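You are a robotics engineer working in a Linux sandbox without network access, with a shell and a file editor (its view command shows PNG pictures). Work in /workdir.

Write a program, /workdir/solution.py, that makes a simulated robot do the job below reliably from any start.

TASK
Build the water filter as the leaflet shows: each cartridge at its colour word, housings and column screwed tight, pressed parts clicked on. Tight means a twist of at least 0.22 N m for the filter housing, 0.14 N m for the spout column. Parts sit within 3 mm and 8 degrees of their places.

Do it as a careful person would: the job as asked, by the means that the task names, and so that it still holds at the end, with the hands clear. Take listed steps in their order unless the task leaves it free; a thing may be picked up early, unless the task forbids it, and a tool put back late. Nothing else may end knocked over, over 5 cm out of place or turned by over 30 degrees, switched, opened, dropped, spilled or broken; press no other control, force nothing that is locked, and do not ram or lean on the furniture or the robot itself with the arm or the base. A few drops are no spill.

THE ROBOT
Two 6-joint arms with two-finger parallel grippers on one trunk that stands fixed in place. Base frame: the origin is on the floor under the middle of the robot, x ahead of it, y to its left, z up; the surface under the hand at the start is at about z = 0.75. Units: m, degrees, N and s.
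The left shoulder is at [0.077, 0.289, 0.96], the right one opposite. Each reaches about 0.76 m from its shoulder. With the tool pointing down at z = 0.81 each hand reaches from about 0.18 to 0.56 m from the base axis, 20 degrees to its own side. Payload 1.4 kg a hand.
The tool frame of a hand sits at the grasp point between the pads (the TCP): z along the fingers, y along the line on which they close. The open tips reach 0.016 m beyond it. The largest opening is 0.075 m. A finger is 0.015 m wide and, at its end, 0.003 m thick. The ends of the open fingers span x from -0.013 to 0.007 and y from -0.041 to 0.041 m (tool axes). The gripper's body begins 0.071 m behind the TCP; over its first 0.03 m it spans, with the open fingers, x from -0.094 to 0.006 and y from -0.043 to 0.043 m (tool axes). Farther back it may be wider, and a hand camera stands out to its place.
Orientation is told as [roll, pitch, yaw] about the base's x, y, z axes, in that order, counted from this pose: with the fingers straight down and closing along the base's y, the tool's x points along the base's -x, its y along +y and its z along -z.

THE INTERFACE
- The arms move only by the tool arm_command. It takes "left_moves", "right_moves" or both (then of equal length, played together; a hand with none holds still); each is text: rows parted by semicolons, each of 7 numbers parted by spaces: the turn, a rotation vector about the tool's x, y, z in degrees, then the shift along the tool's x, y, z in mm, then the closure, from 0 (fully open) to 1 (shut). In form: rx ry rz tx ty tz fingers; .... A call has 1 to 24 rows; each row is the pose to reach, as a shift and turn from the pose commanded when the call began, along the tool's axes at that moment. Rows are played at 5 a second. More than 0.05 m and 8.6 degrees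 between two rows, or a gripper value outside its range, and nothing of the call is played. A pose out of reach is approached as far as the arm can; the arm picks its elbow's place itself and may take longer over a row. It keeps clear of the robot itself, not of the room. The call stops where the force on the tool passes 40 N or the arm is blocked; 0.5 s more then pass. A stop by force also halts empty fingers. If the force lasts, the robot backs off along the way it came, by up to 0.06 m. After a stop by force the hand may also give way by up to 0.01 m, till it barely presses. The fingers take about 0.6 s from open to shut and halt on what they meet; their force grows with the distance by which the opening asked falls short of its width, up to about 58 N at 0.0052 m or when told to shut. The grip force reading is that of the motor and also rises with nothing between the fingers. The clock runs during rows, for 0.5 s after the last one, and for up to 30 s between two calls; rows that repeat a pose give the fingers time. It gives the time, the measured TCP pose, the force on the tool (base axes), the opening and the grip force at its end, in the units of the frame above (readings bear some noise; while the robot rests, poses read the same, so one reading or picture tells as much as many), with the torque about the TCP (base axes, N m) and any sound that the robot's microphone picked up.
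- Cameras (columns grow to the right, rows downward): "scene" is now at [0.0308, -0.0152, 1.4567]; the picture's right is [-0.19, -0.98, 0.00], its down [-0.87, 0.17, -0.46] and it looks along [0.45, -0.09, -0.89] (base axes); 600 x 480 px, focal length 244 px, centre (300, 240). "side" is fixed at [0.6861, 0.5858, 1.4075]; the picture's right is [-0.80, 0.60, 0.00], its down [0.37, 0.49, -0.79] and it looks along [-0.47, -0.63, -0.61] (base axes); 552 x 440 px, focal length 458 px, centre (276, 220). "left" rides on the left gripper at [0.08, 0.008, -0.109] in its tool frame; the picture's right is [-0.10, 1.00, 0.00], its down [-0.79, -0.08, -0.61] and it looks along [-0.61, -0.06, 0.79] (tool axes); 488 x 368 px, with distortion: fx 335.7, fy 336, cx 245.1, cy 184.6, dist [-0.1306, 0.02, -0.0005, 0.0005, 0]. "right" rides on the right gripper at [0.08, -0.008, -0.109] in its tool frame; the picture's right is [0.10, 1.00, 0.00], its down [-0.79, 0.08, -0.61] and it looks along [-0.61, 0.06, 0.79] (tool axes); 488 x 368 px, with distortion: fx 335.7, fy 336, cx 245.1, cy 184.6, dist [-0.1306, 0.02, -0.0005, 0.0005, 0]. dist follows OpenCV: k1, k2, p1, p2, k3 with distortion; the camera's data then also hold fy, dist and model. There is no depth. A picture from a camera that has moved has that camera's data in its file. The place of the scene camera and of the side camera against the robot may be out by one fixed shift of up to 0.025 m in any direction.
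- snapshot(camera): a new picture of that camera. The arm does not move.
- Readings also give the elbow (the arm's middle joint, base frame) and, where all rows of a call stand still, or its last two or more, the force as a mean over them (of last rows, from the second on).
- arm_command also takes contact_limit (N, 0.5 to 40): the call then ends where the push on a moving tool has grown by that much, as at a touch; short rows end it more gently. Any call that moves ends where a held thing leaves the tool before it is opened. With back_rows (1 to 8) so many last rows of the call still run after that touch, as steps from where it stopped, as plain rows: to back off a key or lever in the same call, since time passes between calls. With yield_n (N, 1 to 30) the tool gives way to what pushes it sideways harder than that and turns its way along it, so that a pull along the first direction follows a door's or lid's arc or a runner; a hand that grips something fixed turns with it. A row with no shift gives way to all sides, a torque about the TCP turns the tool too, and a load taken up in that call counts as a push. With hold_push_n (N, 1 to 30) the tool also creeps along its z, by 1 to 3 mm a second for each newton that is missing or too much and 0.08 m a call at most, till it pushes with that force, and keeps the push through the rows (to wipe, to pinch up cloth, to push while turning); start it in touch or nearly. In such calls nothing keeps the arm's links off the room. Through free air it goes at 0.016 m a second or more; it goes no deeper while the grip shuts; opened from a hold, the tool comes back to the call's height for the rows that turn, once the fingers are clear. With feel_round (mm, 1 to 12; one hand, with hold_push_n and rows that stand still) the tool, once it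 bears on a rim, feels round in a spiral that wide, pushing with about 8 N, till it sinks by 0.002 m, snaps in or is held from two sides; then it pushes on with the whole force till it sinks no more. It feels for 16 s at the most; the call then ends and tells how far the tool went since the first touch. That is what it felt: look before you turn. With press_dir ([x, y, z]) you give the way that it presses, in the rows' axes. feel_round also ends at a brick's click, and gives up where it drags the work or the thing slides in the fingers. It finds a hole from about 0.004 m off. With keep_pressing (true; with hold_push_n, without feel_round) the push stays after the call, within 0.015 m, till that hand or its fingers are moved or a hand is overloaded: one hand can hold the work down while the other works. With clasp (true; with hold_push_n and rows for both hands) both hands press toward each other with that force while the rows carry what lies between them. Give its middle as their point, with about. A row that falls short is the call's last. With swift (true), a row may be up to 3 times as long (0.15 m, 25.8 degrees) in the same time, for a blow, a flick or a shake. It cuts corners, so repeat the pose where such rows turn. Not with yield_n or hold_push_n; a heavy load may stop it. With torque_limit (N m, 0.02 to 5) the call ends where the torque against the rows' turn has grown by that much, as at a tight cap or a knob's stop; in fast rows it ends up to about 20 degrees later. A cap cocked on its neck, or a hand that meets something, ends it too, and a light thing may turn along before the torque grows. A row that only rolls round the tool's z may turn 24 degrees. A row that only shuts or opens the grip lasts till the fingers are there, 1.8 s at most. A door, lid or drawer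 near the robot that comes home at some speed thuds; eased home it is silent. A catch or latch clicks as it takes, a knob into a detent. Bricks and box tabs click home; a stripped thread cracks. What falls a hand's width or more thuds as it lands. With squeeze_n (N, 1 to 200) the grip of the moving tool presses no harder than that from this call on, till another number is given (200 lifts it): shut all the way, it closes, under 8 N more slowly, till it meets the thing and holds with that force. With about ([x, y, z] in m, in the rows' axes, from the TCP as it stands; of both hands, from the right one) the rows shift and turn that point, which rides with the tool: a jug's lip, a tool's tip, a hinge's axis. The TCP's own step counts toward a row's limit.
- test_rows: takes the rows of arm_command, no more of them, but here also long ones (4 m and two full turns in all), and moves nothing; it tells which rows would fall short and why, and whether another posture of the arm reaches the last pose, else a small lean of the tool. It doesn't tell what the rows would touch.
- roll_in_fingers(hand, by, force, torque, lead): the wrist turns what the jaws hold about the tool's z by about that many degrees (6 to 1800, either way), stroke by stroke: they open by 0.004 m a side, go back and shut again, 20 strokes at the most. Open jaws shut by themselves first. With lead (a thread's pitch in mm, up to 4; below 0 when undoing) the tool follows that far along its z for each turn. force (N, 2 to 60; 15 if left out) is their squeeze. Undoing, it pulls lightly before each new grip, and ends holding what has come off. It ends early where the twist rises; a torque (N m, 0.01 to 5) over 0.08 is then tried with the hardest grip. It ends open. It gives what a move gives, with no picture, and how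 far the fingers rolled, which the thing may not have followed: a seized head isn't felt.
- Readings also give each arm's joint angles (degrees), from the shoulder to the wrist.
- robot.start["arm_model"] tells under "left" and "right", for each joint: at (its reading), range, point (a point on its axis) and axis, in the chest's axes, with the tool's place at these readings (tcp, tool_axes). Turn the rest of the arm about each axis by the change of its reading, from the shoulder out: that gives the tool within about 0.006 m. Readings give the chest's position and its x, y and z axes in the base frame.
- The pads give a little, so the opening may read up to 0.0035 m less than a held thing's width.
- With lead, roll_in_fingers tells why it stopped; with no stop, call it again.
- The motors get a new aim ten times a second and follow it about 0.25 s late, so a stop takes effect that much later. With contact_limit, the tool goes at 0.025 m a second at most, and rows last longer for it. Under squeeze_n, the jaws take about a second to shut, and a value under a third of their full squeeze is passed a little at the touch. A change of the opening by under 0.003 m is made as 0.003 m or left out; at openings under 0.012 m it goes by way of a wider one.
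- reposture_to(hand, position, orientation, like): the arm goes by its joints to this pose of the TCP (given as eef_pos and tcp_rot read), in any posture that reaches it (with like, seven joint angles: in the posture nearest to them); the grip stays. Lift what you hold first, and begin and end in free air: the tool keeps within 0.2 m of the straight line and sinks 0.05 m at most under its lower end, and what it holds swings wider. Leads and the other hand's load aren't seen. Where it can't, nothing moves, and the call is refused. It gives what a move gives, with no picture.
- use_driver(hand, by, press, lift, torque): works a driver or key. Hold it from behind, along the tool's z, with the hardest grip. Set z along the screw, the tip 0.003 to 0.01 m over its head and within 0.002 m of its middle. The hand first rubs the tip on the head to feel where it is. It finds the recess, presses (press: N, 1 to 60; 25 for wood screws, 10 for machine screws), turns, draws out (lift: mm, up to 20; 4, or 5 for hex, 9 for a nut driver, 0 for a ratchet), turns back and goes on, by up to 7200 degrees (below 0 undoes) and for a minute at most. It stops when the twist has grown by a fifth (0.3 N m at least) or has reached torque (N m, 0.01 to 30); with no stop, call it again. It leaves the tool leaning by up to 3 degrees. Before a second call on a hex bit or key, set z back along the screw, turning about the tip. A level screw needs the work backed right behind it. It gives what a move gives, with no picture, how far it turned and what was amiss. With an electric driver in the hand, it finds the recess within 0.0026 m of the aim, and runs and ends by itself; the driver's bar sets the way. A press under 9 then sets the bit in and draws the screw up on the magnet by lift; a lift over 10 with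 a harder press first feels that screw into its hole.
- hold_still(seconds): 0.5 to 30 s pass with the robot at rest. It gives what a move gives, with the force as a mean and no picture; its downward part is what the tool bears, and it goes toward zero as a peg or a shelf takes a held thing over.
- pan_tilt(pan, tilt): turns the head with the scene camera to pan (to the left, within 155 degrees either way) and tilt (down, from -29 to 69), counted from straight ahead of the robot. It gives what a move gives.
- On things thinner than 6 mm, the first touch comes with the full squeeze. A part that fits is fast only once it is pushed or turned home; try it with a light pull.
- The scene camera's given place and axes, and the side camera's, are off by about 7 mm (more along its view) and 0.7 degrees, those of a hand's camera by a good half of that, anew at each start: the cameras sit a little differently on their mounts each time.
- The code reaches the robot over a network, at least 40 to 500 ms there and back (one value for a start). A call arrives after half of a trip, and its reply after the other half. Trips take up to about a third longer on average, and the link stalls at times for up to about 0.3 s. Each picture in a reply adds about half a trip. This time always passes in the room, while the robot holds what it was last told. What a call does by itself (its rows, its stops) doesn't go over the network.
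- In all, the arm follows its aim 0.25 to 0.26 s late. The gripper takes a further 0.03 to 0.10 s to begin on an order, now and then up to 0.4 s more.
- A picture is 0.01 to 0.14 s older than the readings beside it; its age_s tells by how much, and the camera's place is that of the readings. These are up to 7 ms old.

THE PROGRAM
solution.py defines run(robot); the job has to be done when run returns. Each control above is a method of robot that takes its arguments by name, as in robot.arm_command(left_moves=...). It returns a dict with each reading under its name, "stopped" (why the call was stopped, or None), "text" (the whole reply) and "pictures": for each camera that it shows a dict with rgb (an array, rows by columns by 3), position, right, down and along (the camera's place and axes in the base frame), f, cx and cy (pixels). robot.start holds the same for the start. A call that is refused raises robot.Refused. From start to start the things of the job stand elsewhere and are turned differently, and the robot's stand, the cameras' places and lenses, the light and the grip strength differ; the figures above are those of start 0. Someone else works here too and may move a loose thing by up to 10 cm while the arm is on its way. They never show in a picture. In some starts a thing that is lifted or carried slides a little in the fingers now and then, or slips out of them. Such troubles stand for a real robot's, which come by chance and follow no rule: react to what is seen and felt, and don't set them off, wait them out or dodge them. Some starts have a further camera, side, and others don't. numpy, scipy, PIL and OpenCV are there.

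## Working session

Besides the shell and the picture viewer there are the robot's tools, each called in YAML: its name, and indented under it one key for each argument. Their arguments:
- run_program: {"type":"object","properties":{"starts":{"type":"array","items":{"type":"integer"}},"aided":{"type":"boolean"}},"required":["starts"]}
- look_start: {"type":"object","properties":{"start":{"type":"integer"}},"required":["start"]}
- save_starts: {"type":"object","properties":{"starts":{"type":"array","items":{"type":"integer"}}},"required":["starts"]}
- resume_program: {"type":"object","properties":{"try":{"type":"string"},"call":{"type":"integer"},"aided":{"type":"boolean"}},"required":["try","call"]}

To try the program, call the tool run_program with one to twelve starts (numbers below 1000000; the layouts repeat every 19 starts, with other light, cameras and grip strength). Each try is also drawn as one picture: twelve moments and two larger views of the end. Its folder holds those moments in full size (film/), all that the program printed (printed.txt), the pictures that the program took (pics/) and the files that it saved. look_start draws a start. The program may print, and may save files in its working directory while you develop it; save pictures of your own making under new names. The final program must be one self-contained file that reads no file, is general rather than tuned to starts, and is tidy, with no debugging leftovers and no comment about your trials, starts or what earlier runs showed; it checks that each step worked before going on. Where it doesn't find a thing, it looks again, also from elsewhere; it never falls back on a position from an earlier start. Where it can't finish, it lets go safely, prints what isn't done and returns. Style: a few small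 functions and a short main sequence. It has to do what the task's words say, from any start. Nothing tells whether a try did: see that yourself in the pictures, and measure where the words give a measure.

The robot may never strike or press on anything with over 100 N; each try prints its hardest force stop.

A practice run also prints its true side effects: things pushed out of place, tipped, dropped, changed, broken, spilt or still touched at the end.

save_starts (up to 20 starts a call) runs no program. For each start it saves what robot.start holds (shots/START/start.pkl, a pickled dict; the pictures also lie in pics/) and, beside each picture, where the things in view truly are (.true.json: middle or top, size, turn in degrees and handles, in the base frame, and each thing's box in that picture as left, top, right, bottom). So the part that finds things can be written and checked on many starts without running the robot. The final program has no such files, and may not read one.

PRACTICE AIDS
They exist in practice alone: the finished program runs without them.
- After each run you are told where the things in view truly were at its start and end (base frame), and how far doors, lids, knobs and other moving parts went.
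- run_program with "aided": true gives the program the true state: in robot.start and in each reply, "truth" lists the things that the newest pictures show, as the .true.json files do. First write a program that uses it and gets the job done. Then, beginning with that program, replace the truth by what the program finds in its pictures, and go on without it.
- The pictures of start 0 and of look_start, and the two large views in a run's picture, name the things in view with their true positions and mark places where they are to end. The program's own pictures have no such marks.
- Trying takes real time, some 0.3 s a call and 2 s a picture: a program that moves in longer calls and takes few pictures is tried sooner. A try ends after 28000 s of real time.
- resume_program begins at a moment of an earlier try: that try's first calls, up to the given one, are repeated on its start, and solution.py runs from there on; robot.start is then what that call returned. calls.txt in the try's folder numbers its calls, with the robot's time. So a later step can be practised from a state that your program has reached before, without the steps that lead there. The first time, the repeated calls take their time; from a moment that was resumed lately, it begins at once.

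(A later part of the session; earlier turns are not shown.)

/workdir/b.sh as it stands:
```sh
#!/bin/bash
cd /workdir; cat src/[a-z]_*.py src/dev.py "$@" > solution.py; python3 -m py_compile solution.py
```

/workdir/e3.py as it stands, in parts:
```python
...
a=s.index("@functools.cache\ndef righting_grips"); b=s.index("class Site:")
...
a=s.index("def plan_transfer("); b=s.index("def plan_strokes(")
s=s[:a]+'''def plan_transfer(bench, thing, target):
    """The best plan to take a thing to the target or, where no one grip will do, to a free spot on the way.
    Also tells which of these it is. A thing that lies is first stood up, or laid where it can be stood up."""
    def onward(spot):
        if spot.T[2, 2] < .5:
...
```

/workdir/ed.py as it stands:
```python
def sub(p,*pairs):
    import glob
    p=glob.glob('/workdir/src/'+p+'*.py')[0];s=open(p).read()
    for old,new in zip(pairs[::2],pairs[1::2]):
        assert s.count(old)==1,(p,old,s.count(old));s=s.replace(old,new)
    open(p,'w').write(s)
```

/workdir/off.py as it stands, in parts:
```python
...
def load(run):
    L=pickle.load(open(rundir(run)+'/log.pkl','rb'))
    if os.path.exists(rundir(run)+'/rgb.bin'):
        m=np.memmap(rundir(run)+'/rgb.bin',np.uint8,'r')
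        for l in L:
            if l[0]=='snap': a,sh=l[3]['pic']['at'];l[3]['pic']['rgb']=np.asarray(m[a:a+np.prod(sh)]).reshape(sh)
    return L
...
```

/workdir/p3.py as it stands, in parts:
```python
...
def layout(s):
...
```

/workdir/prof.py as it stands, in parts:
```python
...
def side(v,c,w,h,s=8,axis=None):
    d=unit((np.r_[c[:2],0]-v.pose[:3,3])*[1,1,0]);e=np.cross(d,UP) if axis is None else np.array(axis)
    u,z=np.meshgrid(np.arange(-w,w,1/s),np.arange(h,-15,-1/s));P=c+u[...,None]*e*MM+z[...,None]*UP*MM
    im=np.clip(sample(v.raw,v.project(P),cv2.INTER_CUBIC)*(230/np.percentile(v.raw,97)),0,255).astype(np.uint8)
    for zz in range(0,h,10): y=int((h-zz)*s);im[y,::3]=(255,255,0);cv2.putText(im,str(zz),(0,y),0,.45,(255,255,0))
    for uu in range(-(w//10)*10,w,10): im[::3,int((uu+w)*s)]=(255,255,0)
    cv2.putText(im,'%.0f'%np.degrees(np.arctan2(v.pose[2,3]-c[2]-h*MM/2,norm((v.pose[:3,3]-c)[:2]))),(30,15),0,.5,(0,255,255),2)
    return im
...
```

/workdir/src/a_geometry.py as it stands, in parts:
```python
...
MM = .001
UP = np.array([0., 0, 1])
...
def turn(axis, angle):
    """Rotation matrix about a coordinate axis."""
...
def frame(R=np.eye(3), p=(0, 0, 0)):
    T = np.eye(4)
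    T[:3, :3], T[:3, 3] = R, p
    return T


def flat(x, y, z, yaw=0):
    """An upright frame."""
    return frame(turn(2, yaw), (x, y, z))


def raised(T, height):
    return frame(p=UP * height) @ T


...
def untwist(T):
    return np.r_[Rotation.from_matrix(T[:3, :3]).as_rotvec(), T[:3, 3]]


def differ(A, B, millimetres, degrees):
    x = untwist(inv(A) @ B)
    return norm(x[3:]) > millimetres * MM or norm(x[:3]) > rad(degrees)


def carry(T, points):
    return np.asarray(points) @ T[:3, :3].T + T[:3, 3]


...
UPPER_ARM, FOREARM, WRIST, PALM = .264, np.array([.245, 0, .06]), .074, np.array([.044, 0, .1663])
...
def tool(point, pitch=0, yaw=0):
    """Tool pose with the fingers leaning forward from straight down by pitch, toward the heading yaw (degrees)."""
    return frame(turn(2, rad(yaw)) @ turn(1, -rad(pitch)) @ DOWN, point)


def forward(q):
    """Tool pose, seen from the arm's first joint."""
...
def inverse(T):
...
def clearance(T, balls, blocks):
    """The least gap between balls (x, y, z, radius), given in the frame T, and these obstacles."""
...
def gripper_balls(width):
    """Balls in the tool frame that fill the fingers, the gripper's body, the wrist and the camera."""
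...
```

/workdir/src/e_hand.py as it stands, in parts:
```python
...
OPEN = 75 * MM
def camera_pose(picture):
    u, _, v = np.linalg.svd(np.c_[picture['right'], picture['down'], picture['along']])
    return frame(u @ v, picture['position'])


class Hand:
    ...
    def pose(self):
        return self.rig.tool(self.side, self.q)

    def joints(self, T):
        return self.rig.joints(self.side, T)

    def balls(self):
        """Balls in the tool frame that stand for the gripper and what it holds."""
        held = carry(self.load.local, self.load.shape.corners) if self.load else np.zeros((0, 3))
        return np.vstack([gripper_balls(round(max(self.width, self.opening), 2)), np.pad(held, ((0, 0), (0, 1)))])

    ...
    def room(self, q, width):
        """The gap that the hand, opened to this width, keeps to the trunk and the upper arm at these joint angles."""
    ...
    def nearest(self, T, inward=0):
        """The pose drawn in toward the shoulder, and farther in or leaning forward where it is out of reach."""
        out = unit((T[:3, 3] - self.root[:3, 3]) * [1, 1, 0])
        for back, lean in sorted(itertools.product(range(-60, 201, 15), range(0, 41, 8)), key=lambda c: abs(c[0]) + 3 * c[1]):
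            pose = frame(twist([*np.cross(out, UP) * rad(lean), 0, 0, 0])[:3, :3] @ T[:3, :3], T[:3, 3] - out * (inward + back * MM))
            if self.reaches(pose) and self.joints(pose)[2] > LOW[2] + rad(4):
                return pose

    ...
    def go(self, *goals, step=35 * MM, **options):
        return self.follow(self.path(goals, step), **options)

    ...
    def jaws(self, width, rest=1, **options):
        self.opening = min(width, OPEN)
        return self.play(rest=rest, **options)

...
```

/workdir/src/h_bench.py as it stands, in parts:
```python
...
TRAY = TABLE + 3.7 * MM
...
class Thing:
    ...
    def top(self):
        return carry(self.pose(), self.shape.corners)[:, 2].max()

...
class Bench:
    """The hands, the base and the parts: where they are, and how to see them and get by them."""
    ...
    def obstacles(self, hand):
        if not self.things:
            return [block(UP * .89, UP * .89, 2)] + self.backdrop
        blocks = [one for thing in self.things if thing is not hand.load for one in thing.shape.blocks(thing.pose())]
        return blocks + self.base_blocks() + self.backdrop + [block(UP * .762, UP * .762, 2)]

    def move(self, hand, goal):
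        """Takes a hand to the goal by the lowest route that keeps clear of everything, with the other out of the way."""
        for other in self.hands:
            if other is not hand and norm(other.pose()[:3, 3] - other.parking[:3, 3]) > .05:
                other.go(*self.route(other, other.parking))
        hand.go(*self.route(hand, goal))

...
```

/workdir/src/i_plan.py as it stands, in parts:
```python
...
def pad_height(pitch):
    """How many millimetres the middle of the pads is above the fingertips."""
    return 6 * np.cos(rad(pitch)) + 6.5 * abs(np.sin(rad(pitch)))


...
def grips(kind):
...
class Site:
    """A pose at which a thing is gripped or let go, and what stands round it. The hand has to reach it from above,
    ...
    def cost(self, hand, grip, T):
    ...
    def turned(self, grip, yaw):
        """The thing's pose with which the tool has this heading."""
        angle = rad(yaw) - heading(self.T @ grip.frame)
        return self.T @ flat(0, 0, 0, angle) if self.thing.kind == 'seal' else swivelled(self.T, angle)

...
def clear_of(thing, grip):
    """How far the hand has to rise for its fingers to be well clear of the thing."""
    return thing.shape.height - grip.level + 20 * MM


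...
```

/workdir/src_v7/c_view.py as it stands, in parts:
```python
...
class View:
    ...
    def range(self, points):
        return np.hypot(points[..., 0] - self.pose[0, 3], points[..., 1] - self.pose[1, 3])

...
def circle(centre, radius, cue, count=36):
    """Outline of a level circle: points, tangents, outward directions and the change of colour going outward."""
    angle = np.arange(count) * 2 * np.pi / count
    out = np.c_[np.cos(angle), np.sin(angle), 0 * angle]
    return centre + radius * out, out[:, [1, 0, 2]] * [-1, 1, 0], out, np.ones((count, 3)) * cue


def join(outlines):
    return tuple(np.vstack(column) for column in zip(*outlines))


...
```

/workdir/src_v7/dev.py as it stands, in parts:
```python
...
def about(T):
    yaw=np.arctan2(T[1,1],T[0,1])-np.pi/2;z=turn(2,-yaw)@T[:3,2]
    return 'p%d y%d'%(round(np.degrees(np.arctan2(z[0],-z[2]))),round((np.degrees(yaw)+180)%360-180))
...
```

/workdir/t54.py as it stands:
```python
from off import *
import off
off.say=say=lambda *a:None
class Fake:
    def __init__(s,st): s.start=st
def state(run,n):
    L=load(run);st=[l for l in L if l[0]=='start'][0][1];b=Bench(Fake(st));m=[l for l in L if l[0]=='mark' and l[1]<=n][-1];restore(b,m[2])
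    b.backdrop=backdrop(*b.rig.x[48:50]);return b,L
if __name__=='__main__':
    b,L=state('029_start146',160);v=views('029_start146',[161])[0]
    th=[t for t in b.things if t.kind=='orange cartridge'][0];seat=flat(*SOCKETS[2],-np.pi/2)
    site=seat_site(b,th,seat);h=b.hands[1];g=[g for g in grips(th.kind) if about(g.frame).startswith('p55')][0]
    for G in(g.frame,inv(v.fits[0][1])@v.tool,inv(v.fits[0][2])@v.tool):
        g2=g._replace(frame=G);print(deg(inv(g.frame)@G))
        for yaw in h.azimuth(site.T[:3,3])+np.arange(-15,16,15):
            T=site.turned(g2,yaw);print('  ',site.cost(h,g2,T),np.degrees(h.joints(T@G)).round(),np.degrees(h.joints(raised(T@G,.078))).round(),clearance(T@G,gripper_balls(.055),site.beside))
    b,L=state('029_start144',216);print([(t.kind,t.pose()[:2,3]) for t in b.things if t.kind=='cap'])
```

```bash
cd /workdir && cat > t60.py <<'EOF'
from t54 import *
def arm_balls(q):
    sw=turn(2,q[0]);fore=sw@turn(1,q[1]+q[2]);R=sw@turn(1,q[1]+q[2]+q[3])
    elbow=sw@([.02,0,0]+turn(1,q[1])[:,2]*UPPER_ARM);pitch=elbow+fore@FOREARM;wr=pitch+R[:,0]*WRIST
    return [elbow,pitch,wr]+[wr+R[:,2]*z for z in(.03,.06,.09)]+[wr+R[:,1]*z for z in(-.03,.03)]
ims=[]
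for s in (0,1,4,5):
    st=pickle.load(open(f'shots/{s}/start.pkl','rb'))
    if 'side' not in st['pictures']: continue
    b=Bench(Fake(st));p=st['pictures']['side'];T=camera_pose(p);im=cv2.resize(p['rgb'],None,fx=3,fy=3,interpolation=cv2.INTER_CUBIC);im=np.uint8(255*(im/255)**.55)
    P=[]
    for h in b.hands:
        c=carry(inv(T),carry(h.root,arm_balls(h.q)));px=(c[:,:2]/c[:,2:]*p['f']+[p['cx'],p['cy']])*3+1;P.append(px[2])
        for k,u in enumerate(px): cv2.circle(im,tuple(u.round().astype(int)),3,(255,0,255) if k<3 else (0,255,0) if k<6 else (255,255,0),-1)
    m=np.mean(P,0).astype(int);ims.append(np.pad(im,((400,400),(400,400),(0,0)))[m[1]+100:m[1]+750,m[0]+50:m[0]+750])
cv2.imwrite('v/a.png',np.hstack(ims[:2])[...,::-1]);print(len(ims))
EOF
python3 t60.py
```

```text
4
```

View /workdir/v/a.png

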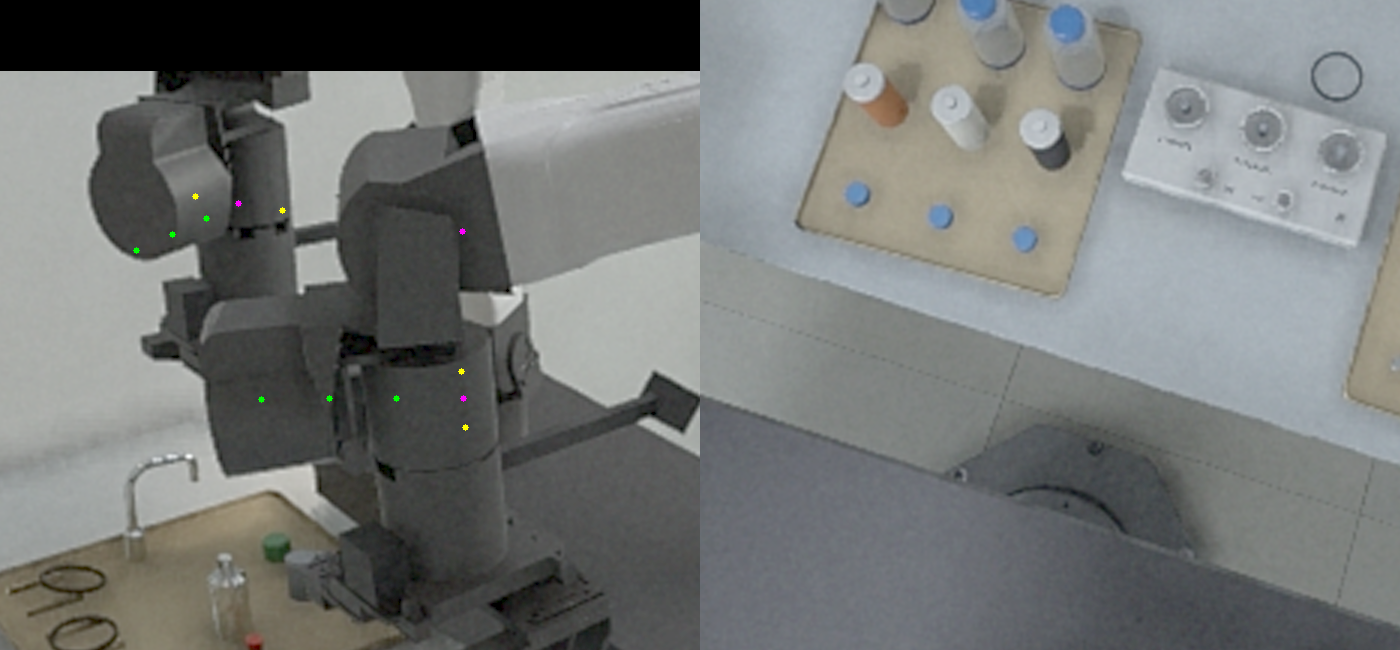

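```bash
cd /workdir && (python3 p3.py 0 1 2 3 4 5 6 7 8 9 > v/p_old1.txt & python3 p3.py 10 11 12 13 14 15 16 17 18 > v/p_old2.txt; wait); cat > e4.py <<'EOF'
from ed import sub
sub('a_', "TRUNK = [", '''def wrist_balls(q):
    """Balls, seen from the arm's first joint, that fill the forearm's end and the motor that juts out from the wrist."""
    wrist = frame(turn(2, q[0]) @ turn(1, q[1] + q[2] + q[3]), carry(forward(q), -PALM))
    return np.c_[carry(wrist, [(-WRIST, 0, 0), (0, 0, .04), (0, 0, .072)]), np.full(3, .04)]


TRUNK = [''')
sub('e_', "    def azimuth(self", '''    def gap(self, T, blocks):
        """How near the wrist, the gripper and what it holds come to these obstacles, with the tool at the pose T."""
        return min(clearance(T, self.balls(), blocks), clearance(self.root, wrist_balls(self.joints(T)), blocks))

    def azimuth(self''')
sub('h_', "gaps = np.array([clearance(T, balls, blocks) for T in poses])", "gaps = np.array([hand.gap(T, blocks) for T in poses])",
"        balls, blocks = hand.balls(), self.obstacles(hand)\n        for pitch", "        blocks = self.obstacles(hand)\n        for pitch",
"and clearance(T, balls, blocks) > 15 * MM)", "and hand.gap(T, blocks) > 15 * MM)",
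"clearance(T, hand.balls(), self.obstacles(hand)) > 15 * MM", "hand.gap(T, self.obstacles(hand)) > 15 * MM")
sub('j_', "clearance(hand.pose(), hand.balls(), bench.obstacles(hand)) < 5 * MM", "hand.gap(hand.pose(), bench.obstacles(hand)) < 5 * MM")
sub('i_', """        balls, q = gripper_balls(round(width, 3)), np.degrees(q)
        gap = min(clearance(low, balls, self.beside), clearance(low, balls[54:], self.below)) / MM
""", """        balls, wrist, q = gripper_balls(round(width, 3)), wrist_balls(q[0]), np.degrees(q)
        gap = min(clearance(low, balls, self.beside), clearance(low, balls[54:], self.below), clearance(hand.root, wrist, self.beside)) / MM
""")
EOF
python3 e4.py; (python3 p3.py 0 1 2 3 4 5 6 7 8 9 > v/p_new1.txt & python3 p3.py 10 11 12 13 14 15 16 17 18 > v/p_new2.txt; wait); cat v/p_old?.txt | tr ';' '\n' > v/a.txt;  cat v/p_new?.txt | tr ';' '\n' > v/b.txt; diff <(sed 's/^\(S[0-9]*\) [0-9]*s/\1/' v/a.txt) <(sed 's/^\(S[0-9]*\) [0-9]*s/\1/' v/b.txt) | head -60; grep -c RELAY v/b.txt; grep -n -E 'INF|!!!|c[2-9][0-9]' v/b.txt
```

```text
11c11
<  hou l l69 p27y-36 c1 [r l118 p10y104 140]
---
>  hou l l69 p34y-51 c1 [r l118 p10y104 140]
107c107
<  kno r l5 p-20y-61 c5
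---
>  kno RELAY r l5 p-10y11 c13 r l5 p41y104 c5
205,206c205,206
<  cap RELAY l l4 p-27y-109 c24 r l4 p20y29 c0
<  cap RELAY l l4 p-27y11 c22 l l4 p20y-47 c0
---
>  cap r l4 p-10y-31 c35
>  cap !!!INF
211c211
<  str r l10 p-20y125 c4
---
>  str l l10 p41y-50 c4
213c213
<  elb RELAY r l14 p-10y125 c26 r l22 p0y165 c17
---
>  elb RELAY r l14 p-10y135 c26 r l22 p0y165 c17
9
15: elb RELAY r l14 p0y145 c23 l l22 p0y-165 c15
205: cap r l4 p-10y-31 c35
206: cap !!!INF
213: elb RELAY r l14 p-10y135 c26 r l22 p0y165 c17
```

```bash
cd /workdir && ls runs | grep -E 'start(11|30|49|68|87|106|125|144)$'; for r in $(ls runs | grep -E 'start(11|30|49|68|87|106|125|144)$' | tail -5); do echo $r; grep -E 'plan cap|leant' runs/$r/dev.txt | cut -c1-110; done; cat > t61.py <<'EOF'
from p3 import *
b=layout(11);print([(t.kind,t.pose()[:2,3].round(3)) for t in b.things if t.kind in('cap','housing')])
b.things=[t for t in b.things if 'cartr' not in t.kind]
for th in [t for t in b.things if t.kind=='cap']:
    site=Site(b,th,th.pose());res=[]
    for h in b.hands:
        for g in grips('cap'):
            for yaw in range(-180,180,10):
                T=site.turned(g,yaw);low=T@g.frame;q=h.joints(low);room=min(h.room(one,.041) for one in np.linspace(q,h.joints(raised(low,.03)),4))
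                if room>-.005 and low[1,3]*h.outward>-.25: res.append((round(site.cost(h,g,T),1),h.side[0],about(low),round(yaw-h.azimuth(T[:3,3])),round(room*1000),round(1000*clearance(h.root,wrist_balls(q),site.beside)),round(1000*clearance(low,gripper_balls(.041),site.beside))))
    print(th.pose()[:2,3],len(res),sorted(res)[:7],'|',sorted([r for r in res if r[0]==np.inf],key=lambda r:-min(r[-2:]))[:4])
EOF
python3 t61.py | sed 's/np.float64//g'
```

```text
015_start11
020_start30
024_start68
025_start106
026_start106
027_start106
028_start106
029_start144
025_start106
  plan cap [156. 160. 754.] 14.6 left RELAY p-10 y5 p-10 y-66 level 4
  plan cap [155. 164. 754.] 18.9 left RELAY p-10 y5 p-10 y-66 level 4
  plan cap [155. 164. 754.] 23.2 left RELAY p-10 y5 p-10 y-66 level 4
  plan cap [155. 164. 753.] 27.6 left RELAY p-10 y5 p-10 y-66 level 4
026_start106
027_start106
028_start106
029_start144
[('cap', array([0.175, 0.344])), ('cap', array([0.173, 0.255])), ('cap', array([0.171, 0.165])), ('housing', array([0.487, 0.331])), ('housing', array([0.368, 0.25 ])), ('housing', array([0.366, 0.16 ]))]
[0.175 0.344] 10 [((7.0), 'l', 'p-27 y0', -21, 6, 40, 48), ((9.8), 'l', 'p-27 y10', -11, 2, 66, 53), ((9.9), 'l', 'p-27 y-10', -31, 2, 14, 42), ((10.8), 'l', 'p-20 y0', -21, 1, 47, 53), ((12.3), 'l', 'p-20 y10', -11, 0, 69, 53), ((12.4), 'l', 'p-20 y-10', -31, 0, 26, 51), ((17.2), 'l', 'p-27 y20', -1, -2, 89, 53)] | [(inf, 'l', 'p-27 y-20', -41, -2, -10, 41)]
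[0.173 0.255] 8 [(inf, 'l', 'p-20 y-10', 12, -2, -13, 34), (inf, 'l', 'p-20 y0', 22, 0, -27, 37), (inf, 'l', 'p-20 y10', 32, -2, -25, 33), (inf, 'l', 'p-27 y-10', 12, 0, -30, 25), (inf, 'l', 'p-27 y-20', 2, -4, -29, 23), (inf, 'l', 'p-27 y0', 22, 4, -42, 22), (inf, 'l', 'p-27 y10', 32, 0, -38, 23)] | [(inf, 'l', 'p-20 y-10', 12, -2, -13, 34), (inf, 'l', 'p-27 y20', 42, -4, -18, 25), (inf, 'l', 'p-20 y10', 32, -2, -25, 33), (inf, 'l', 'p-20 y0', 22, 0, -27, 37)]
[0.171 0.165] 13 [((22.0), 'r', 'p-20 y0', -77, 0, 15, 37), ((26.8), 'l', 'p-10 y0', 51, -3, 26, 53), ((27.4), 'r', 'p-10 y0', -77, -3, 50, 53), ((33.9), 'r', 'p-20 y-10', -87, -4, 24, 34), ((37.9), 'l', 'p-20 y-10', 41, -4, 6, 34), ((38.3), 'r', 'p-27 y-10', -87, -2, 4, 25), (inf, 'l', 'p-20 y0', 51, 0, -8, 37)] | [(inf, 'r', 'p48 y170', 93, -5, 19, -3), (inf, 'l', 'p-20 y0', 51, 0, -8, 37), (inf, 'l', 'p-27 y-10', 41, -2, -9, 25), (inf, 'l', 'p-20 y10', 61, -4, -18, 33)]
```

```bash
cd /workdir; grep -l trunk t*.py x*.py old/* 2>/dev/null | head; python3 - <<'EOF'
import pickle
for k in 'BCD':
    d=pickle.load(open(f'/workdir/trunk{k}.pkl','rb'));print(k,type(d),len(d),str(d[0])[:600])
EOF
```

```text
t21.py
t22.py
t23.py
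t24.py
t27.py
t42.py
t43.py
x2.py
B <class 'list'> 444 ('right', array([[-0.60914517,  0.77945791, -0.14624474,  0.20431201],
       [ 0.75792088,  0.6264546 ,  0.1819631 , -0.31968524],
       [ 0.23344826,  0.        , -0.97236922,  0.81337613],
       [ 0.        ,  0.        ,  0.        ,  1.        ]]), np.float64(0.075), 1)
C <class 'list'> 450 ('left', array([[-0.45383699,  0.8908294 ,  0.02132987,  0.20524592],
       [ 0.88984715,  0.45433796, -0.04182191,  0.27220586],
       [-0.04694716,  0.        , -0.99889737,  0.77324329],
       [ 0.        ,  0.        ,  0.        ,  1.        ]]), 0.04, 1)
D <class 'list'> 3722 ('023_start38', 1, 'left', array([[-0.92600304, -0.34094743,  0.16209018,  0.2585    ],
       [-0.33520842,  0.94007608,  0.06238815,  0.4205    ],
       [-0.17364818,  0.00343762, -0.98480175,  1.0008    ],
       [ 0.        ,  0.        ,  0.        ,  1.        ]]), 0.075, False, 0)
```

look_start:
  start: 11

```text
time_s: 0.0
left_eef_pos: [0.3012, 0.1505, 0.9788]
left_tcp_rot: [0.0, -0.9, -0.2]
left_ft_force: [-0.3, -0.1, 0.8]
left_ft_torque: [0.0, -0.03, 0.0]
left_width: 0.075
left_gripper_force: 0.1
left_joint angles: [27.9, 10.1, 0.0, 93.7, 75.4, 90.4, 27.7]
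left_elbow: [0.1189, 0.2689, 1.2198]
right_eef_pos: [0.311, -0.3036, 0.9799]
right_tcp_rot: [-0.6, -1.7, 0.0]
right_ft_force: [0.3, 0.2, -0.9]
right_ft_torque: [0.0, 0.02, -0.01]
right_width: 0.075
right_gripper_force: 0.0
right_joint angles: [-0.4, 3.4, 0.0, 100.9, 74.0, 90.6, -0.4]
right_elbow: [0.0962, -0.3, 1.2241]
chest position: [-0.0001, -0.0, 0.9599]
chest axes: [[1.0, 0.0, 0.0], [0.0, 1.0, 0.0], [0.0, 0.0, 1.0]]
head pan, tilt: [-5.9, 65.9]
pictures: runs/031_start11/pics/000_scene.png, runs/031_start11/pics/000_right.png, runs/031_start11/pics/000_left.png, runs/031_start11/pics/000_side.png
```

View /workdir/runs/031_start11/pics/000_side.png

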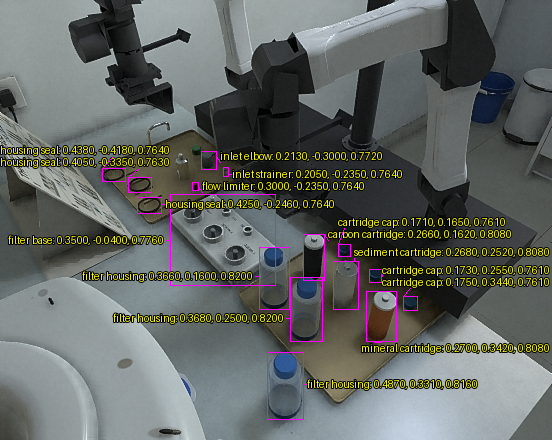

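```bash
cd /workdir && cat > t62.py <<'EOF'
from off import *
D=pickle.load(open('trunkB.pkl','rb'))+pickle.load(open('trunkC.pkl','rb'))
print({d[3] for d in D})
rows=[]
for side,T,w,bad in D:
    B=gripper_balls(round(float(w),3));P=carry(T,B[:,:3]);x=P[:,0]-B[:,3];k=np.where(P[:,2]-B[:,3]<.861,x,9).argmin()
    rows.append((x[k],P[k,2],k,bad,about(T),T[0,3],T[2,3]))
rows.sort()
print('free, nearest:');[print('  %.3f z %.3f ball %d'%r[:3],r[3:5],'%.3f %.3f'%r[5:]) for r in [r for r in rows if not r[3]][:12]]
print('blocked, farthest:');[print('  %.3f z %.3f ball %d'%r[:3],r[3:5],'%.3f %.3f'%r[5:]) for r in [r for r in rows if r[3] and r[0]<.18][-12:]]
EOF
python3 t62.py; cat x2.py | head -30
```

```text
{0, 1}
free, nearest:
  0.046 z 0.874 ball 89 (0, 'p42 y20') 0.206 0.844
  0.082 z 0.875 ball 88 (0, 'p36 y-2') 0.244 0.830
  0.091 z 0.875 ball 89 (0, 'p48 y17') 0.256 0.860
  0.105 z 0.866 ball 0 (0, 'p44 y-89') 0.146 0.880
  0.108 z 0.876 ball 88 (0, 'p29 y-33') 0.245 0.814
  0.113 z 0.902 ball 0 (0, 'p31 y-88') 0.154 0.917
  0.114 z 0.858 ball 89 (0, 'p35 y46') 0.238 0.810
  0.127 z 0.775 ball 1 (0, 'p-30 y35') 0.160 0.785
  0.131 z 0.875 ball 88 (0, 'p39 y-41') 0.265 0.838
  0.133 z 0.884 ball 0 (0, 'p30 y-84') 0.143 0.899
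  0.134 z 0.874 ball 89 (0, 'p45 y3') 0.301 0.852
  0.136 z 0.869 ball 89 (0, 'p33 y4') 0.296 0.817
blocked, farthest:
  0.179 z 0.859 ball 19 (1, 'p41 y82') 0.205 0.857
  0.179 z 0.866 ball 42 (1, 'p-13 y-77') 0.215 0.815
  0.179 z 0.858 ball 1 (1, 'p-3 y31') 0.190 0.873
  0.179 z 0.865 ball 30 (1, 'p32 y-44') 0.206 0.844
  0.179 z 0.866 ball 40 (1, 'p16 y-152') 0.216 0.817
  0.179 z 0.858 ball 16 (1, 'p5 y-122') 0.208 0.857
  0.179 z 0.863 ball 2 (1, 'p36 y-99') 0.191 0.874
  0.179 z 0.863 ball 31 (1, 'p-1 y59') 0.208 0.835
  0.179 z 0.872 ball 0 (1, 'p27 y-73') 0.189 0.887
  0.179 z 0.854 ball 74 (1, 'p-17 y-63') 0.210 0.781
  0.180 z 0.851 ball 74 (1, 'p-10 y-53') 0.209 0.774
  0.180 z 0.847 ball 80 (1, 'p-22 y69') 0.213 0.776

def run(robot):
    b=Bench(robot);rng=np.random.default_rng(1);out=[]
    h=b.hands[1];b.hands[0].go(b.hands[0].parking)
    for w in (.04,.075,.022):
      h.jaws(w,3);n=0
      while n<150:
        p=np.array([rng.uniform(.13,.2),rng.uniform(.1,.42)*h.outward,rng.uniform(.765,.79)])
        pitch,yaw=rng.uniform(-32,12),rng.uniform(-160,160)
        poses=[tool(p+np.array([1.,0,0])*d,pitch,yaw) for d in np.linspace(.069,0,24)]
        Q=np.array([inverse(inv(h.root)@T) for T in poses])
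        if not np.all((Q>LOW)&(Q<HIGH)): continue
        c=[clearance(T,gripper_balls(w),TRUNK) for T in poses]
        if c[0]<.02 or c[-1]>.0: continue
        back=inv(h.root@forward(h.aim));rows=[]
        for T in poses:
            x=untwist(back@T);rows.append(' '.join(f'{v:.3f}' for v in (*np.degrees(x[:3]),*x[3:]/MM,1-w/OPEN)))
        try: r=robot.test_rows(**{h.side+'_moves':'; '.join(rows)})
        except robot.Refused as e: r={'text':'REFUSED '+str(e)}
        out.append((h.side,poses,w,r['text']));n+=1
    pickle.dump(out,open('trunk.pkl','wb'))
```

```bash
cd /workdir && cat > x2.py <<'EOF'

def run(robot):
    b=Bench(robot);out=[]
    h=b.hands[1];b.hands[0].go(b.hands[0].parking);w=.041;h.jaws(w,3)
    for up in (0,.03):
      for pitch in (5,0,-5,-10,-15,-20,-27,-34):
        for yaw in (-30,-20,-10,0,10,20):
          G=tool(UP*(4+pad_height(pitch))*MM,pitch,yaw)@frame(p=(0,0,-10*MM));xs=np.linspace(.2,.131,24)
          poses=[flat(x,.255,TRAY+up)@G for x in xs]
          back=inv(h.root@forward(h.aim));rows=[]
          for T in poses:
            x=untwist(back@T);rows.append(' '.join(f'{v:.3f}' for v in (*np.degrees(x[:3]),*x[3:]/MM,1-w/OPEN)))
          try: r=robot.test_rows(**{h.side+'_moves':'; '.join(rows)})
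          except robot.Refused as e: r={'text':'REFUSED '+str(e)}
          out.append((up,pitch,yaw,xs,[h.room(inverse(inv(h.root)@T),w) for T in poses],r['text']))
    pickle.dump(out,open('trunk.pkl','wb'))
EOF
./b.sh x2.py
```

```text
(no output)
```

run_program:
  starts: [11]
  aided: true

```text
start 11: the program ran to its end; ended at 23 s after 98 calls; force stops 0; side effects: none; picture: runs/032_start11/film.png
truly, at the start (base frame, m): filter base middle [0.35, -0.04, 0.776], turned -90.0 degrees; housing seal middle [0.425, -0.246, 0.764], turned -168.0 degrees; sediment cartridge middle [0.268, 0.252, 0.808], turned -91.0 degrees; cartridge cap middle [0.175, 0.344, 0.761], turned -91.0 degrees; housing seal middle [0.405, -0.335, 0.763], turned -90.0 degrees; carbon cartridge middle [0.266, 0.162, 0.808], turned -91.0 degrees; cartridge cap middle [0.173, 0.255, 0.761], turned -91.0 degrees; housing seal middle [0.438, -0.418, 0.764], turned 46.0 degrees; mineral cartridge middle [0.27, 0.342, 0.808], turned -91.0 degrees; cartridge cap middle [0.171, 0.165, 0.761], turned -91.0 degrees; inlet strainer middle [0.205, -0.235, 0.764], turned -90.0 degrees; flow limiter middle [0.3, -0.235, 0.764], turned -90.0 degrees; filter housing middle [0.487, 0.331, 0.816], turned -117.0 degrees; filter housing middle [0.368, 0.25, 0.82], turned -91.0 degrees; filter housing middle [0.366, 0.16, 0.82], turned -91.0 degrees; inlet elbow middle [0.213, -0.3, 0.772], turned -90.0 degrees
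truly, at the end (base frame, m): filter base middle [0.35, -0.04, 0.776], turned -90.0 degrees; housing seal middle [0.425, -0.246, 0.764], turned -168.0 degrees; sediment cartridge middle [0.268, 0.252, 0.808], turned -91.0 degrees; cartridge cap middle [0.175, 0.344, 0.761], turned -91.0 degrees; housing seal middle [0.405, -0.335, 0.763], turned -90.0 degrees; carbon cartridge middle [0.266, 0.162, 0.808], turned -91.0 degrees; cartridge cap middle [0.173, 0.255, 0.761], turned -91.0 degrees; housing seal middle [0.438, -0.418, 0.764], turned 46.0 degrees; mineral cartridge middle [0.27, 0.342, 0.808], turned -91.0 degrees; cartridge cap middle [0.171, 0.165, 0.761], turned -91.0 degrees; inlet strainer middle [0.205, -0.235, 0.764], turned -90.0 degrees; flow limiter middle [0.3, -0.235, 0.764], turned -90.0 degrees; filter housing middle [0.487, 0.331, 0.816], turned -117.0 degrees; filter housing middle [0.368, 0.25, 0.82], turned -91.0 degrees; filter housing middle [0.366, 0.16, 0.82], turned -91.0 degrees; inlet elbow middle [0.213, -0.3, 0.772], turned -90.0 degrees
```

```bash
cd /workdir && python3 - <<'EOF'
import pickle,re,numpy as np
D=pickle.load(open('runs/032_start11/trunk.pkl','rb'));print(D[20][5][:500])
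for up in (0,.03):
  print('up',up)
  for p in (5,0,-5,-10,-15,-20,-27,-34):
    line=''
    for u,pp,y,xs,room,t in D:
        if u==up and pp==p:
            m=re.search(r'[Rr]ows? (\d+)',t);k=int(m.group(1))-1 if m else 24
            last=xs[k-1] if k else 9
            line+='  y%+3d %3.0f (%3.0f)'%(y,last*1000,np.interp(0,room[::-1],xs[::-1])*1000)
    print('%4d'%p,line)
EOF
```

```text
left hand would fall short: row 12, 13, 14, 15, 16, 17, 18, 19, 20, 21, 22, 23, 24 (row 12: the arm would meet the robot's body; short by 0.004 m and 0.0 degrees; no clear posture reaches the last pose from here)
up 0
   5   y-30 9000 (200)  y-20 9000 (200)  y-10 9000 (200)  y +0 9000 (200)  y+10 9000 (200)  y+20 9000 (197)
   0   y-30 191 (200)  y-20 194 (200)  y-10 197 (200)  y +0 197 (200)  y+10 194 (197)  y+20 188 (191)
  -5   y-30 185 (199)  y-20 179 (200)  y-10 179 (200)  y +0 179 (197)  y+10 176 (188)  y+20 179 (186)
 -10   y-30 182 (187)  y-20 176 (187)  y-10 170 (187)  y +0 167 (185)  y+10 170 (178)  y+20 176 (182)
 -15   y-30 176 (184)  y-20 173 (180)  y-10 167 (176)  y +0 164 (172)  y+10 167 (176)  y+20 173 (180)
 -20   y-30 176 (182)  y-20 170 (179)  y-10 164 (175)  y +0 158 (171)  y+10 164 (175)  y+20 170 (179)
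 -27   y-30 173 (180)  y-20 167 (177)  y-10 161 (173)  y +0 155 (169)  y+10 161 (173)  y+20 167 (177)
 -34   y-30 167 (179)  y-20 164 (174)  y-10 158 (170)  y +0 152 (166)  y+10 158 (170)  y+20 164 (174)
up 0.03
   5   y-30 9000 (200)  y-20 9000 (200)  y-10 9000 (200)  y +0 9000 (200)  y+10 197 (200)  y+20 188 (196)
   0   y-30 9000 (200)  y-20 9000 (200)  y-10 9000 (200)  y +0 9000 (200)  y+10 197 (199)  y+20 185 (191)
  -5   y-30 194 (200)  y-20 9000 (200)  y-10 9000 (200)  y +0 9000 (200)  y+10 194 (196)  y+20 179 (186)
 -10   y-30 188 (197)  y-20 194 (197)  y-10 194 (197)  y +0 194 (196)  y+10 185 (189)  y+20 176 (182)
 -15   y-30 179 (185)  y-20 179 (185)  y-10 179 (185)  y +0 179 (185)  y+10 176 (180)  y+20 176 (180)
 -20   y-30 182 (182)  y-20 179 (179)  y-10 173 (175)  y +0 170 (173)  y+10 173 (175)  y+20 179 (179)
 -27   y-30 182 (180)  y-20 179 (177)  y-10 176 (173)  y +0 170 (169)  y+10 176 (173)  y+20 179 (177)
 -34   y-30 182 (179)  y-20 179 (174)  y-10 176 (170)  y +0 173 (166)  y+10 176 (170)  y+20 179 (174)
```

```bash
cd /workdir && cat > t63.py <<'EOF'
from off import *
import re
D=pickle.load(open('runs/032_start11/trunk.pkl','rb'));rows=[]
for u,p,y,xs,room,t in D:
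    m=re.search(r'[Rr]ows? (\d+)',t);k=int(m.group(1))-1 if m else 24
    G=tool(UP*(4+pad_height(p))*MM,p,y)@frame(p=(0,0,-10*MM))
    if 0<k<24 and p<=-15: rows.append((u,p,y,flat(xs[k-1]-.0015,.255,TRAY+u)@G,.041))
old=[]
for f in glob.glob('runs/02*/trunk.pkl'):
    for side,poses,w,t in pickle.load(open(f,'rb')):
        m=re.search(r'[Rr]ows? (\d+)',t)
        if m and int(m.group(1))>1 and 'body' in t: old.append((0,0,0,poses[int(m.group(1))-2],w))
print(len(rows),len(old))
def gap(T,w,under,front,first=0):
    B=gripper_balls(round(w,3))[first:-2];P=carry(T,B[:,:3]);a=P[:,0]-front;v=np.maximum(P[:,2]-.861,under-P[:,2])
    return (np.where((a>0)&(v>0),np.hypot(a,v),np.maximum(a,v))-B[:,3]).min()*1000
for under in (.7,.79,.8,.81,.82):
  for first in (0,18):
    g=np.array([gap(r[3],r[4],under,.163,first) for r in rows]);up=np.array([r[0]>0 for r in rows]);o=np.array([gap(r[3],r[4],under,.163,first) for r in old] or [0])
    print(under,first,'low',np.percentile(g[~up],(0,50,100)).round(),'up',np.percentile(g[up],(0,50,100)).round(),'old',np.percentile(o,(5,50,80,95)).round())
EOF
python3 t63.py
```

```text
48 813
0.7 0 low [-21. -12.  -6.] up [-3. -1.  7.] old [-9.  2. 16. 30.]
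0.7 18 low [-10.  -6.  -2.] up [-0.  6. 11.] old [-7.  5. 19. 32.]
0.79 0 low [-6. -3. -0.] up [-3. -1.  7.] old [-6.  3. 16. 30.]
0.79 18 low [-6. -3. -0.] up [-0.  6. 11.] old [-6.  5. 19. 32.]
0.8 0 low [-3. -0.  2.] up [-1.  1.  8.] old [-6.  3. 16. 30.]
0.8 18 low [-3. -0.  2.] up [-0.  6. 11.] old [-6.  5. 19. 32.]
0.81 0 low [-2.  2.  6.] up [-0.  4. 10.] old [-6.  3. 16. 30.]
0.81 18 low [-2.  2.  6.] up [-0.  6. 11.] old [-6.  5. 19. 32.]
0.82 0 low [-1.  4. 10.] up [ 1.  8. 12.] old [-6.  4. 16. 30.]
0.82 18 low [-1.  4. 10.] up [ 1.  8. 12.] old [-6.  6. 19. 32.]
```

```bash
cd /workdir && cat > e5.py <<'EOF'
from ed import sub
sub('a_', "def behind_trunk(", '''def trunk_gap(T, balls):
    """The least gap between these balls and the trunk's slab, whose underside mirrors its top."""
    x, y, z = carry(T, balls[:, :3]).T
    return clearance(np.eye(4), np.c_[x, y, .833 + abs(z - .833), balls[:, 3]], TRUNK)


def above(G, height):
    """The tool's pose G raised and, near the trunk, brought out from under the slab's edge."""
    return frame(p=(np.clip(.205 - G[0, 3], 0, height), 0, height)) @ G


def behind_trunk(''',
"[(-WRIST, 0, 0), (0, 0, .04), (0, 0, .072)]), np.full(3, .04)]", "[(-WRIST, 0, 0), (0, 0, .045), (0, 0, .07)]), (.04, .033, .033)]")
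sub('e_', "clearance(self.root @ T, balls[18:-2], TRUNK) - 6 * MM, clearance(self.root @ T, balls[-2:], TRUNK),", "trunk_gap(self.root @ T, balls[18:-2]) - 6 * MM, trunk_gap(self.root @ T, balls[-2:]),")
sub('i_', "PITCHES = -27, -20, -10,", "PITCHES = -27, -20, -15, -10,",
"high = raised(low, max(", "high = above(low, max(",
"yaws = hand.azimuth(self.T[:3, 3]) + np.arange(-90, 91, 15)", "yaws = 15 * (round(hand.azimuth(self.T[:3, 3]) / 15) + np.arange(-6, 7))")
sub('j_', "        bench.move(hand, raised(thing.pose() @ grip.frame, clear_of(thing, grip)))\n    hand.go(raised(thing.pose() @ grip.frame, 10 * MM), step=15 * MM)",
"        bench.move(hand, above(thing.pose() @ grip.frame, clear_of(thing, grip)))\n    hand.go(above(thing.pose() @ grip.frame, 10 * MM), step=15 * MM)",
"lifted = raised(gripped,", "lifted = above(gripped,",
"hand.go(hand.nearest(raised(hand.pose(), clear_of(thing, grip))), step=12 * MM)", "hand.go(hand.nearest(above(hand.pose(), clear_of(thing, grip))), step=12 * MM)",
"bench.move(hand, raised(poses[0] @ grip.frame, clear_of(thing, grip)))", "bench.move(hand, above(poses[0] @ grip.frame, clear_of(thing, grip)))",
"    above = raised(start @ grip.frame, clear_of(thing, grip))\n    bench.move(hand, above)", "    ready = raised(start @ grip.frame, clear_of(thing, grip))\n    bench.move(hand, ready)",
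"    if differ(hand.pose(), above, 15, 8):\n        bench.move(hand, above)", "    if differ(hand.pose(), ready, 15, 8):\n        bench.move(hand, ready)")
EOF
python3 e5.py; grep -n 'above' src/a_*.py | head; grep -n "above" src/[c-k]_*.py | grep -v '"""' | cut -c1-120; python3 p3.py 0 11 & python3 p3.py 5 15; wait
```

```text
119:    """An obstacle: all that lies within the radius of the line from a to b, seen from above, up to the line's top."""
128:    aside, above = np.sqrt((offset ** 2).sum(2)) - blocks[:, 4], points[..., 2] - blocks[:, 5]
129:    gaps = np.where((aside > 0) & (above > 0), np.sqrt(aside ** 2 + above ** 2), np.maximum(aside, above))
161:def above(G, height):
src/i_plan.py:71:        high = above(low, max(self.rise, clear_of(self.thing, grip)))
src/j_skills.py:46:        bench.move(hand, above(thing.pose() @ grip.frame, clear_of(thing, grip)))
src/j_skills.py:47:    hand.go(above(thing.pose() @ grip.frame, 10 * MM), step=15 * MM)
src/j_skills.py:67:    lifted = above(gripped, min(clear_of(thing, grip), 35 * MM))
src/j_skills.py:86:    hand.go(hand.nearest(above(hand.pose(), clear_of(thing, grip))), step=12 * MM)
src/j_skills.py:154:        bench.move(hand, above(poses[0] @ grip.frame, clear_of(thing, grip)))
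S5 26s sea r l0 p10y60 c1 (0 p20); sea r l0 p10y45 c1 (0 p20); sea r l0 p10y45 c1 (1 p20); whi l l50 p20y-45 c0; bla l l50 p20y-45 c0; ora l l50 p20y-30 c0; cap l l4 p-10y30 c3; cap l l4 p-10y-135 c4; cap l l4 p41y-30 c9; hou l l69 p20y-30 c0 [r l118 p10y120 140]; hou l l69 p27y15 c2 [l l118 p20y27 140]; hou l l118 p34y-15 c5 [l l118 p34y23 120]; str r l10 p-15y-45 c4; lim r l10 p41y60 c2; elb RELAY r l14 p0y25 c12 r l14 p41y103 c4; col r l34 p41y90 c3 [r l42 p34y122 90]; kno RELAY r l5 p0y30 c12 r l5 p41y105 c4; spo r l46 p20y93 c1
S15 35s sea r l0 p10y30 c1 (1 p10); sea r l0 p10y45 c1 (0 p20); sea r l0 p10y45 c1 (0 p20); ora l l50 p34y-45 c1; bla l l50 p20y-45 c0; whi l l50 p20y-30 c0; cap r l4 p20y30 c0; cap r l4 p27y30 c0; cap l l4 p10y-30 c0; hou r l69 p41y45 c2 [r l118 p10y96 140]; hou l l69 p27y-30 c0 [r l118 p20y105 140]; hou l l69 p27y-30 c1 [l l118 p20y35 140]; str l l10 p41y-30 c2; lim l l10 p41y-30 c2; elb RELAY r l14 p10y60 c15 l l14 p-20y-165 c7; col r l34 p41y45 c2 [r l42 p41y66 120]; kno r l8 p48y75 c11; spo r l46 p20y0 c0
S0 74s sea r l0 p10y30 c1 (1 p10); sea r l0 p10y30 c1 (0 p20); sea r l0 p20y45 c0 (0 p20); ora l l50 p34y-60 c1; bla r l50 p20y30 c0; whi l l50 p20y-45 c0; cap r l4 p-10y-30 c2; cap r l4 p48y30 c4; cap l l4 p-10y-135 c4; hou r l69 p27y45 c0 [r l118 p10y92 140]; hou l l69 p27y-30 c0 [r l118 p10y104 140]; hou l l69 p20y-45 c0 [l l118 p20y26 140]; str r l10 p-15y135 c4; lim r l10 p41y45 c3; elb RELAY r l14 p0y145 c23 l l22 p0y-165 c15; col r l42 p34y30 c2 [r l42 p34y64 120]; kno r l8 p48y75 c11; spo r l46 p20y0 c0
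S11 83s sea r l0 p10y30 c1 (1 p27); sea r l0 p10y45 c1 (0 p20); sea r l0 p20y45 c1 (0 p20); ora l l50 p27y-60 c0; bla l l50 p20y-45 c0; whi l l50 p20y-45 c0; cap r l4 p-27y-60 c12; cap RELAY l l4 p-27y30 c11 l l4 p10y-45 c0; cap l l4 p-27y-135 c21; hou r l69 p27y45 c0 [r l118 p10y99 140]; hou l l69 p27y-30 c0 [r l118 p10y109 140]; hou l l69 p20y-45 c1 [l l118 p10y31 140]; str r l10 p-15y135 c4; lim l l10 p41y-45 c2; elb RELAY r l14 p-10y125 c26 r l22 p0y165 c17; col r l42 p34y30 c3 [r l42 p34y61 100]; kno RELAY r l5 p-10y-30 c32 l l8 p-10y-150 c22; spo r l46 p20y0 c1
```

```bash
cd /workdir && python3 - <<'EOF'
from ed import sub
sub('a_', "    aside, above = np.sqrt", "    aside, over = np.sqrt", "(aside > 0) & (above > 0), np.sqrt(aside ** 2 + above ** 2), np.maximum(aside, above))", "(aside > 0) & (over > 0), np.sqrt(aside ** 2 + over ** 2), np.maximum(aside, over))")
EOF
./b.sh; rm -rf src_v8; cp -r src src_v8
cat > sm.sh <<'EOF'
#!/bin/bash
for d in runs/$1_*; do echo "$(basename $d | cut -d_ -f2) $(tail -1 $d/dev.txt | cut -c1-40) $(awk '/^MARK/{k=$5} /MISHAP|SLID|NOT THERE|MISSING|Traceback|ROUTE|turn back|LYING|leant|stopped in/{print k": "substr($0,3,75)}' $d/dev.txt | sed 's/#[0-9]* [0-9]*s//; s/  */ /g' | uniq -c | sed 's/^ *1 //; s/^ *//' | head -12 | tr '\n' '|')"; done
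EOF
chmod +x sm.sh
```

```text
(no output)
```

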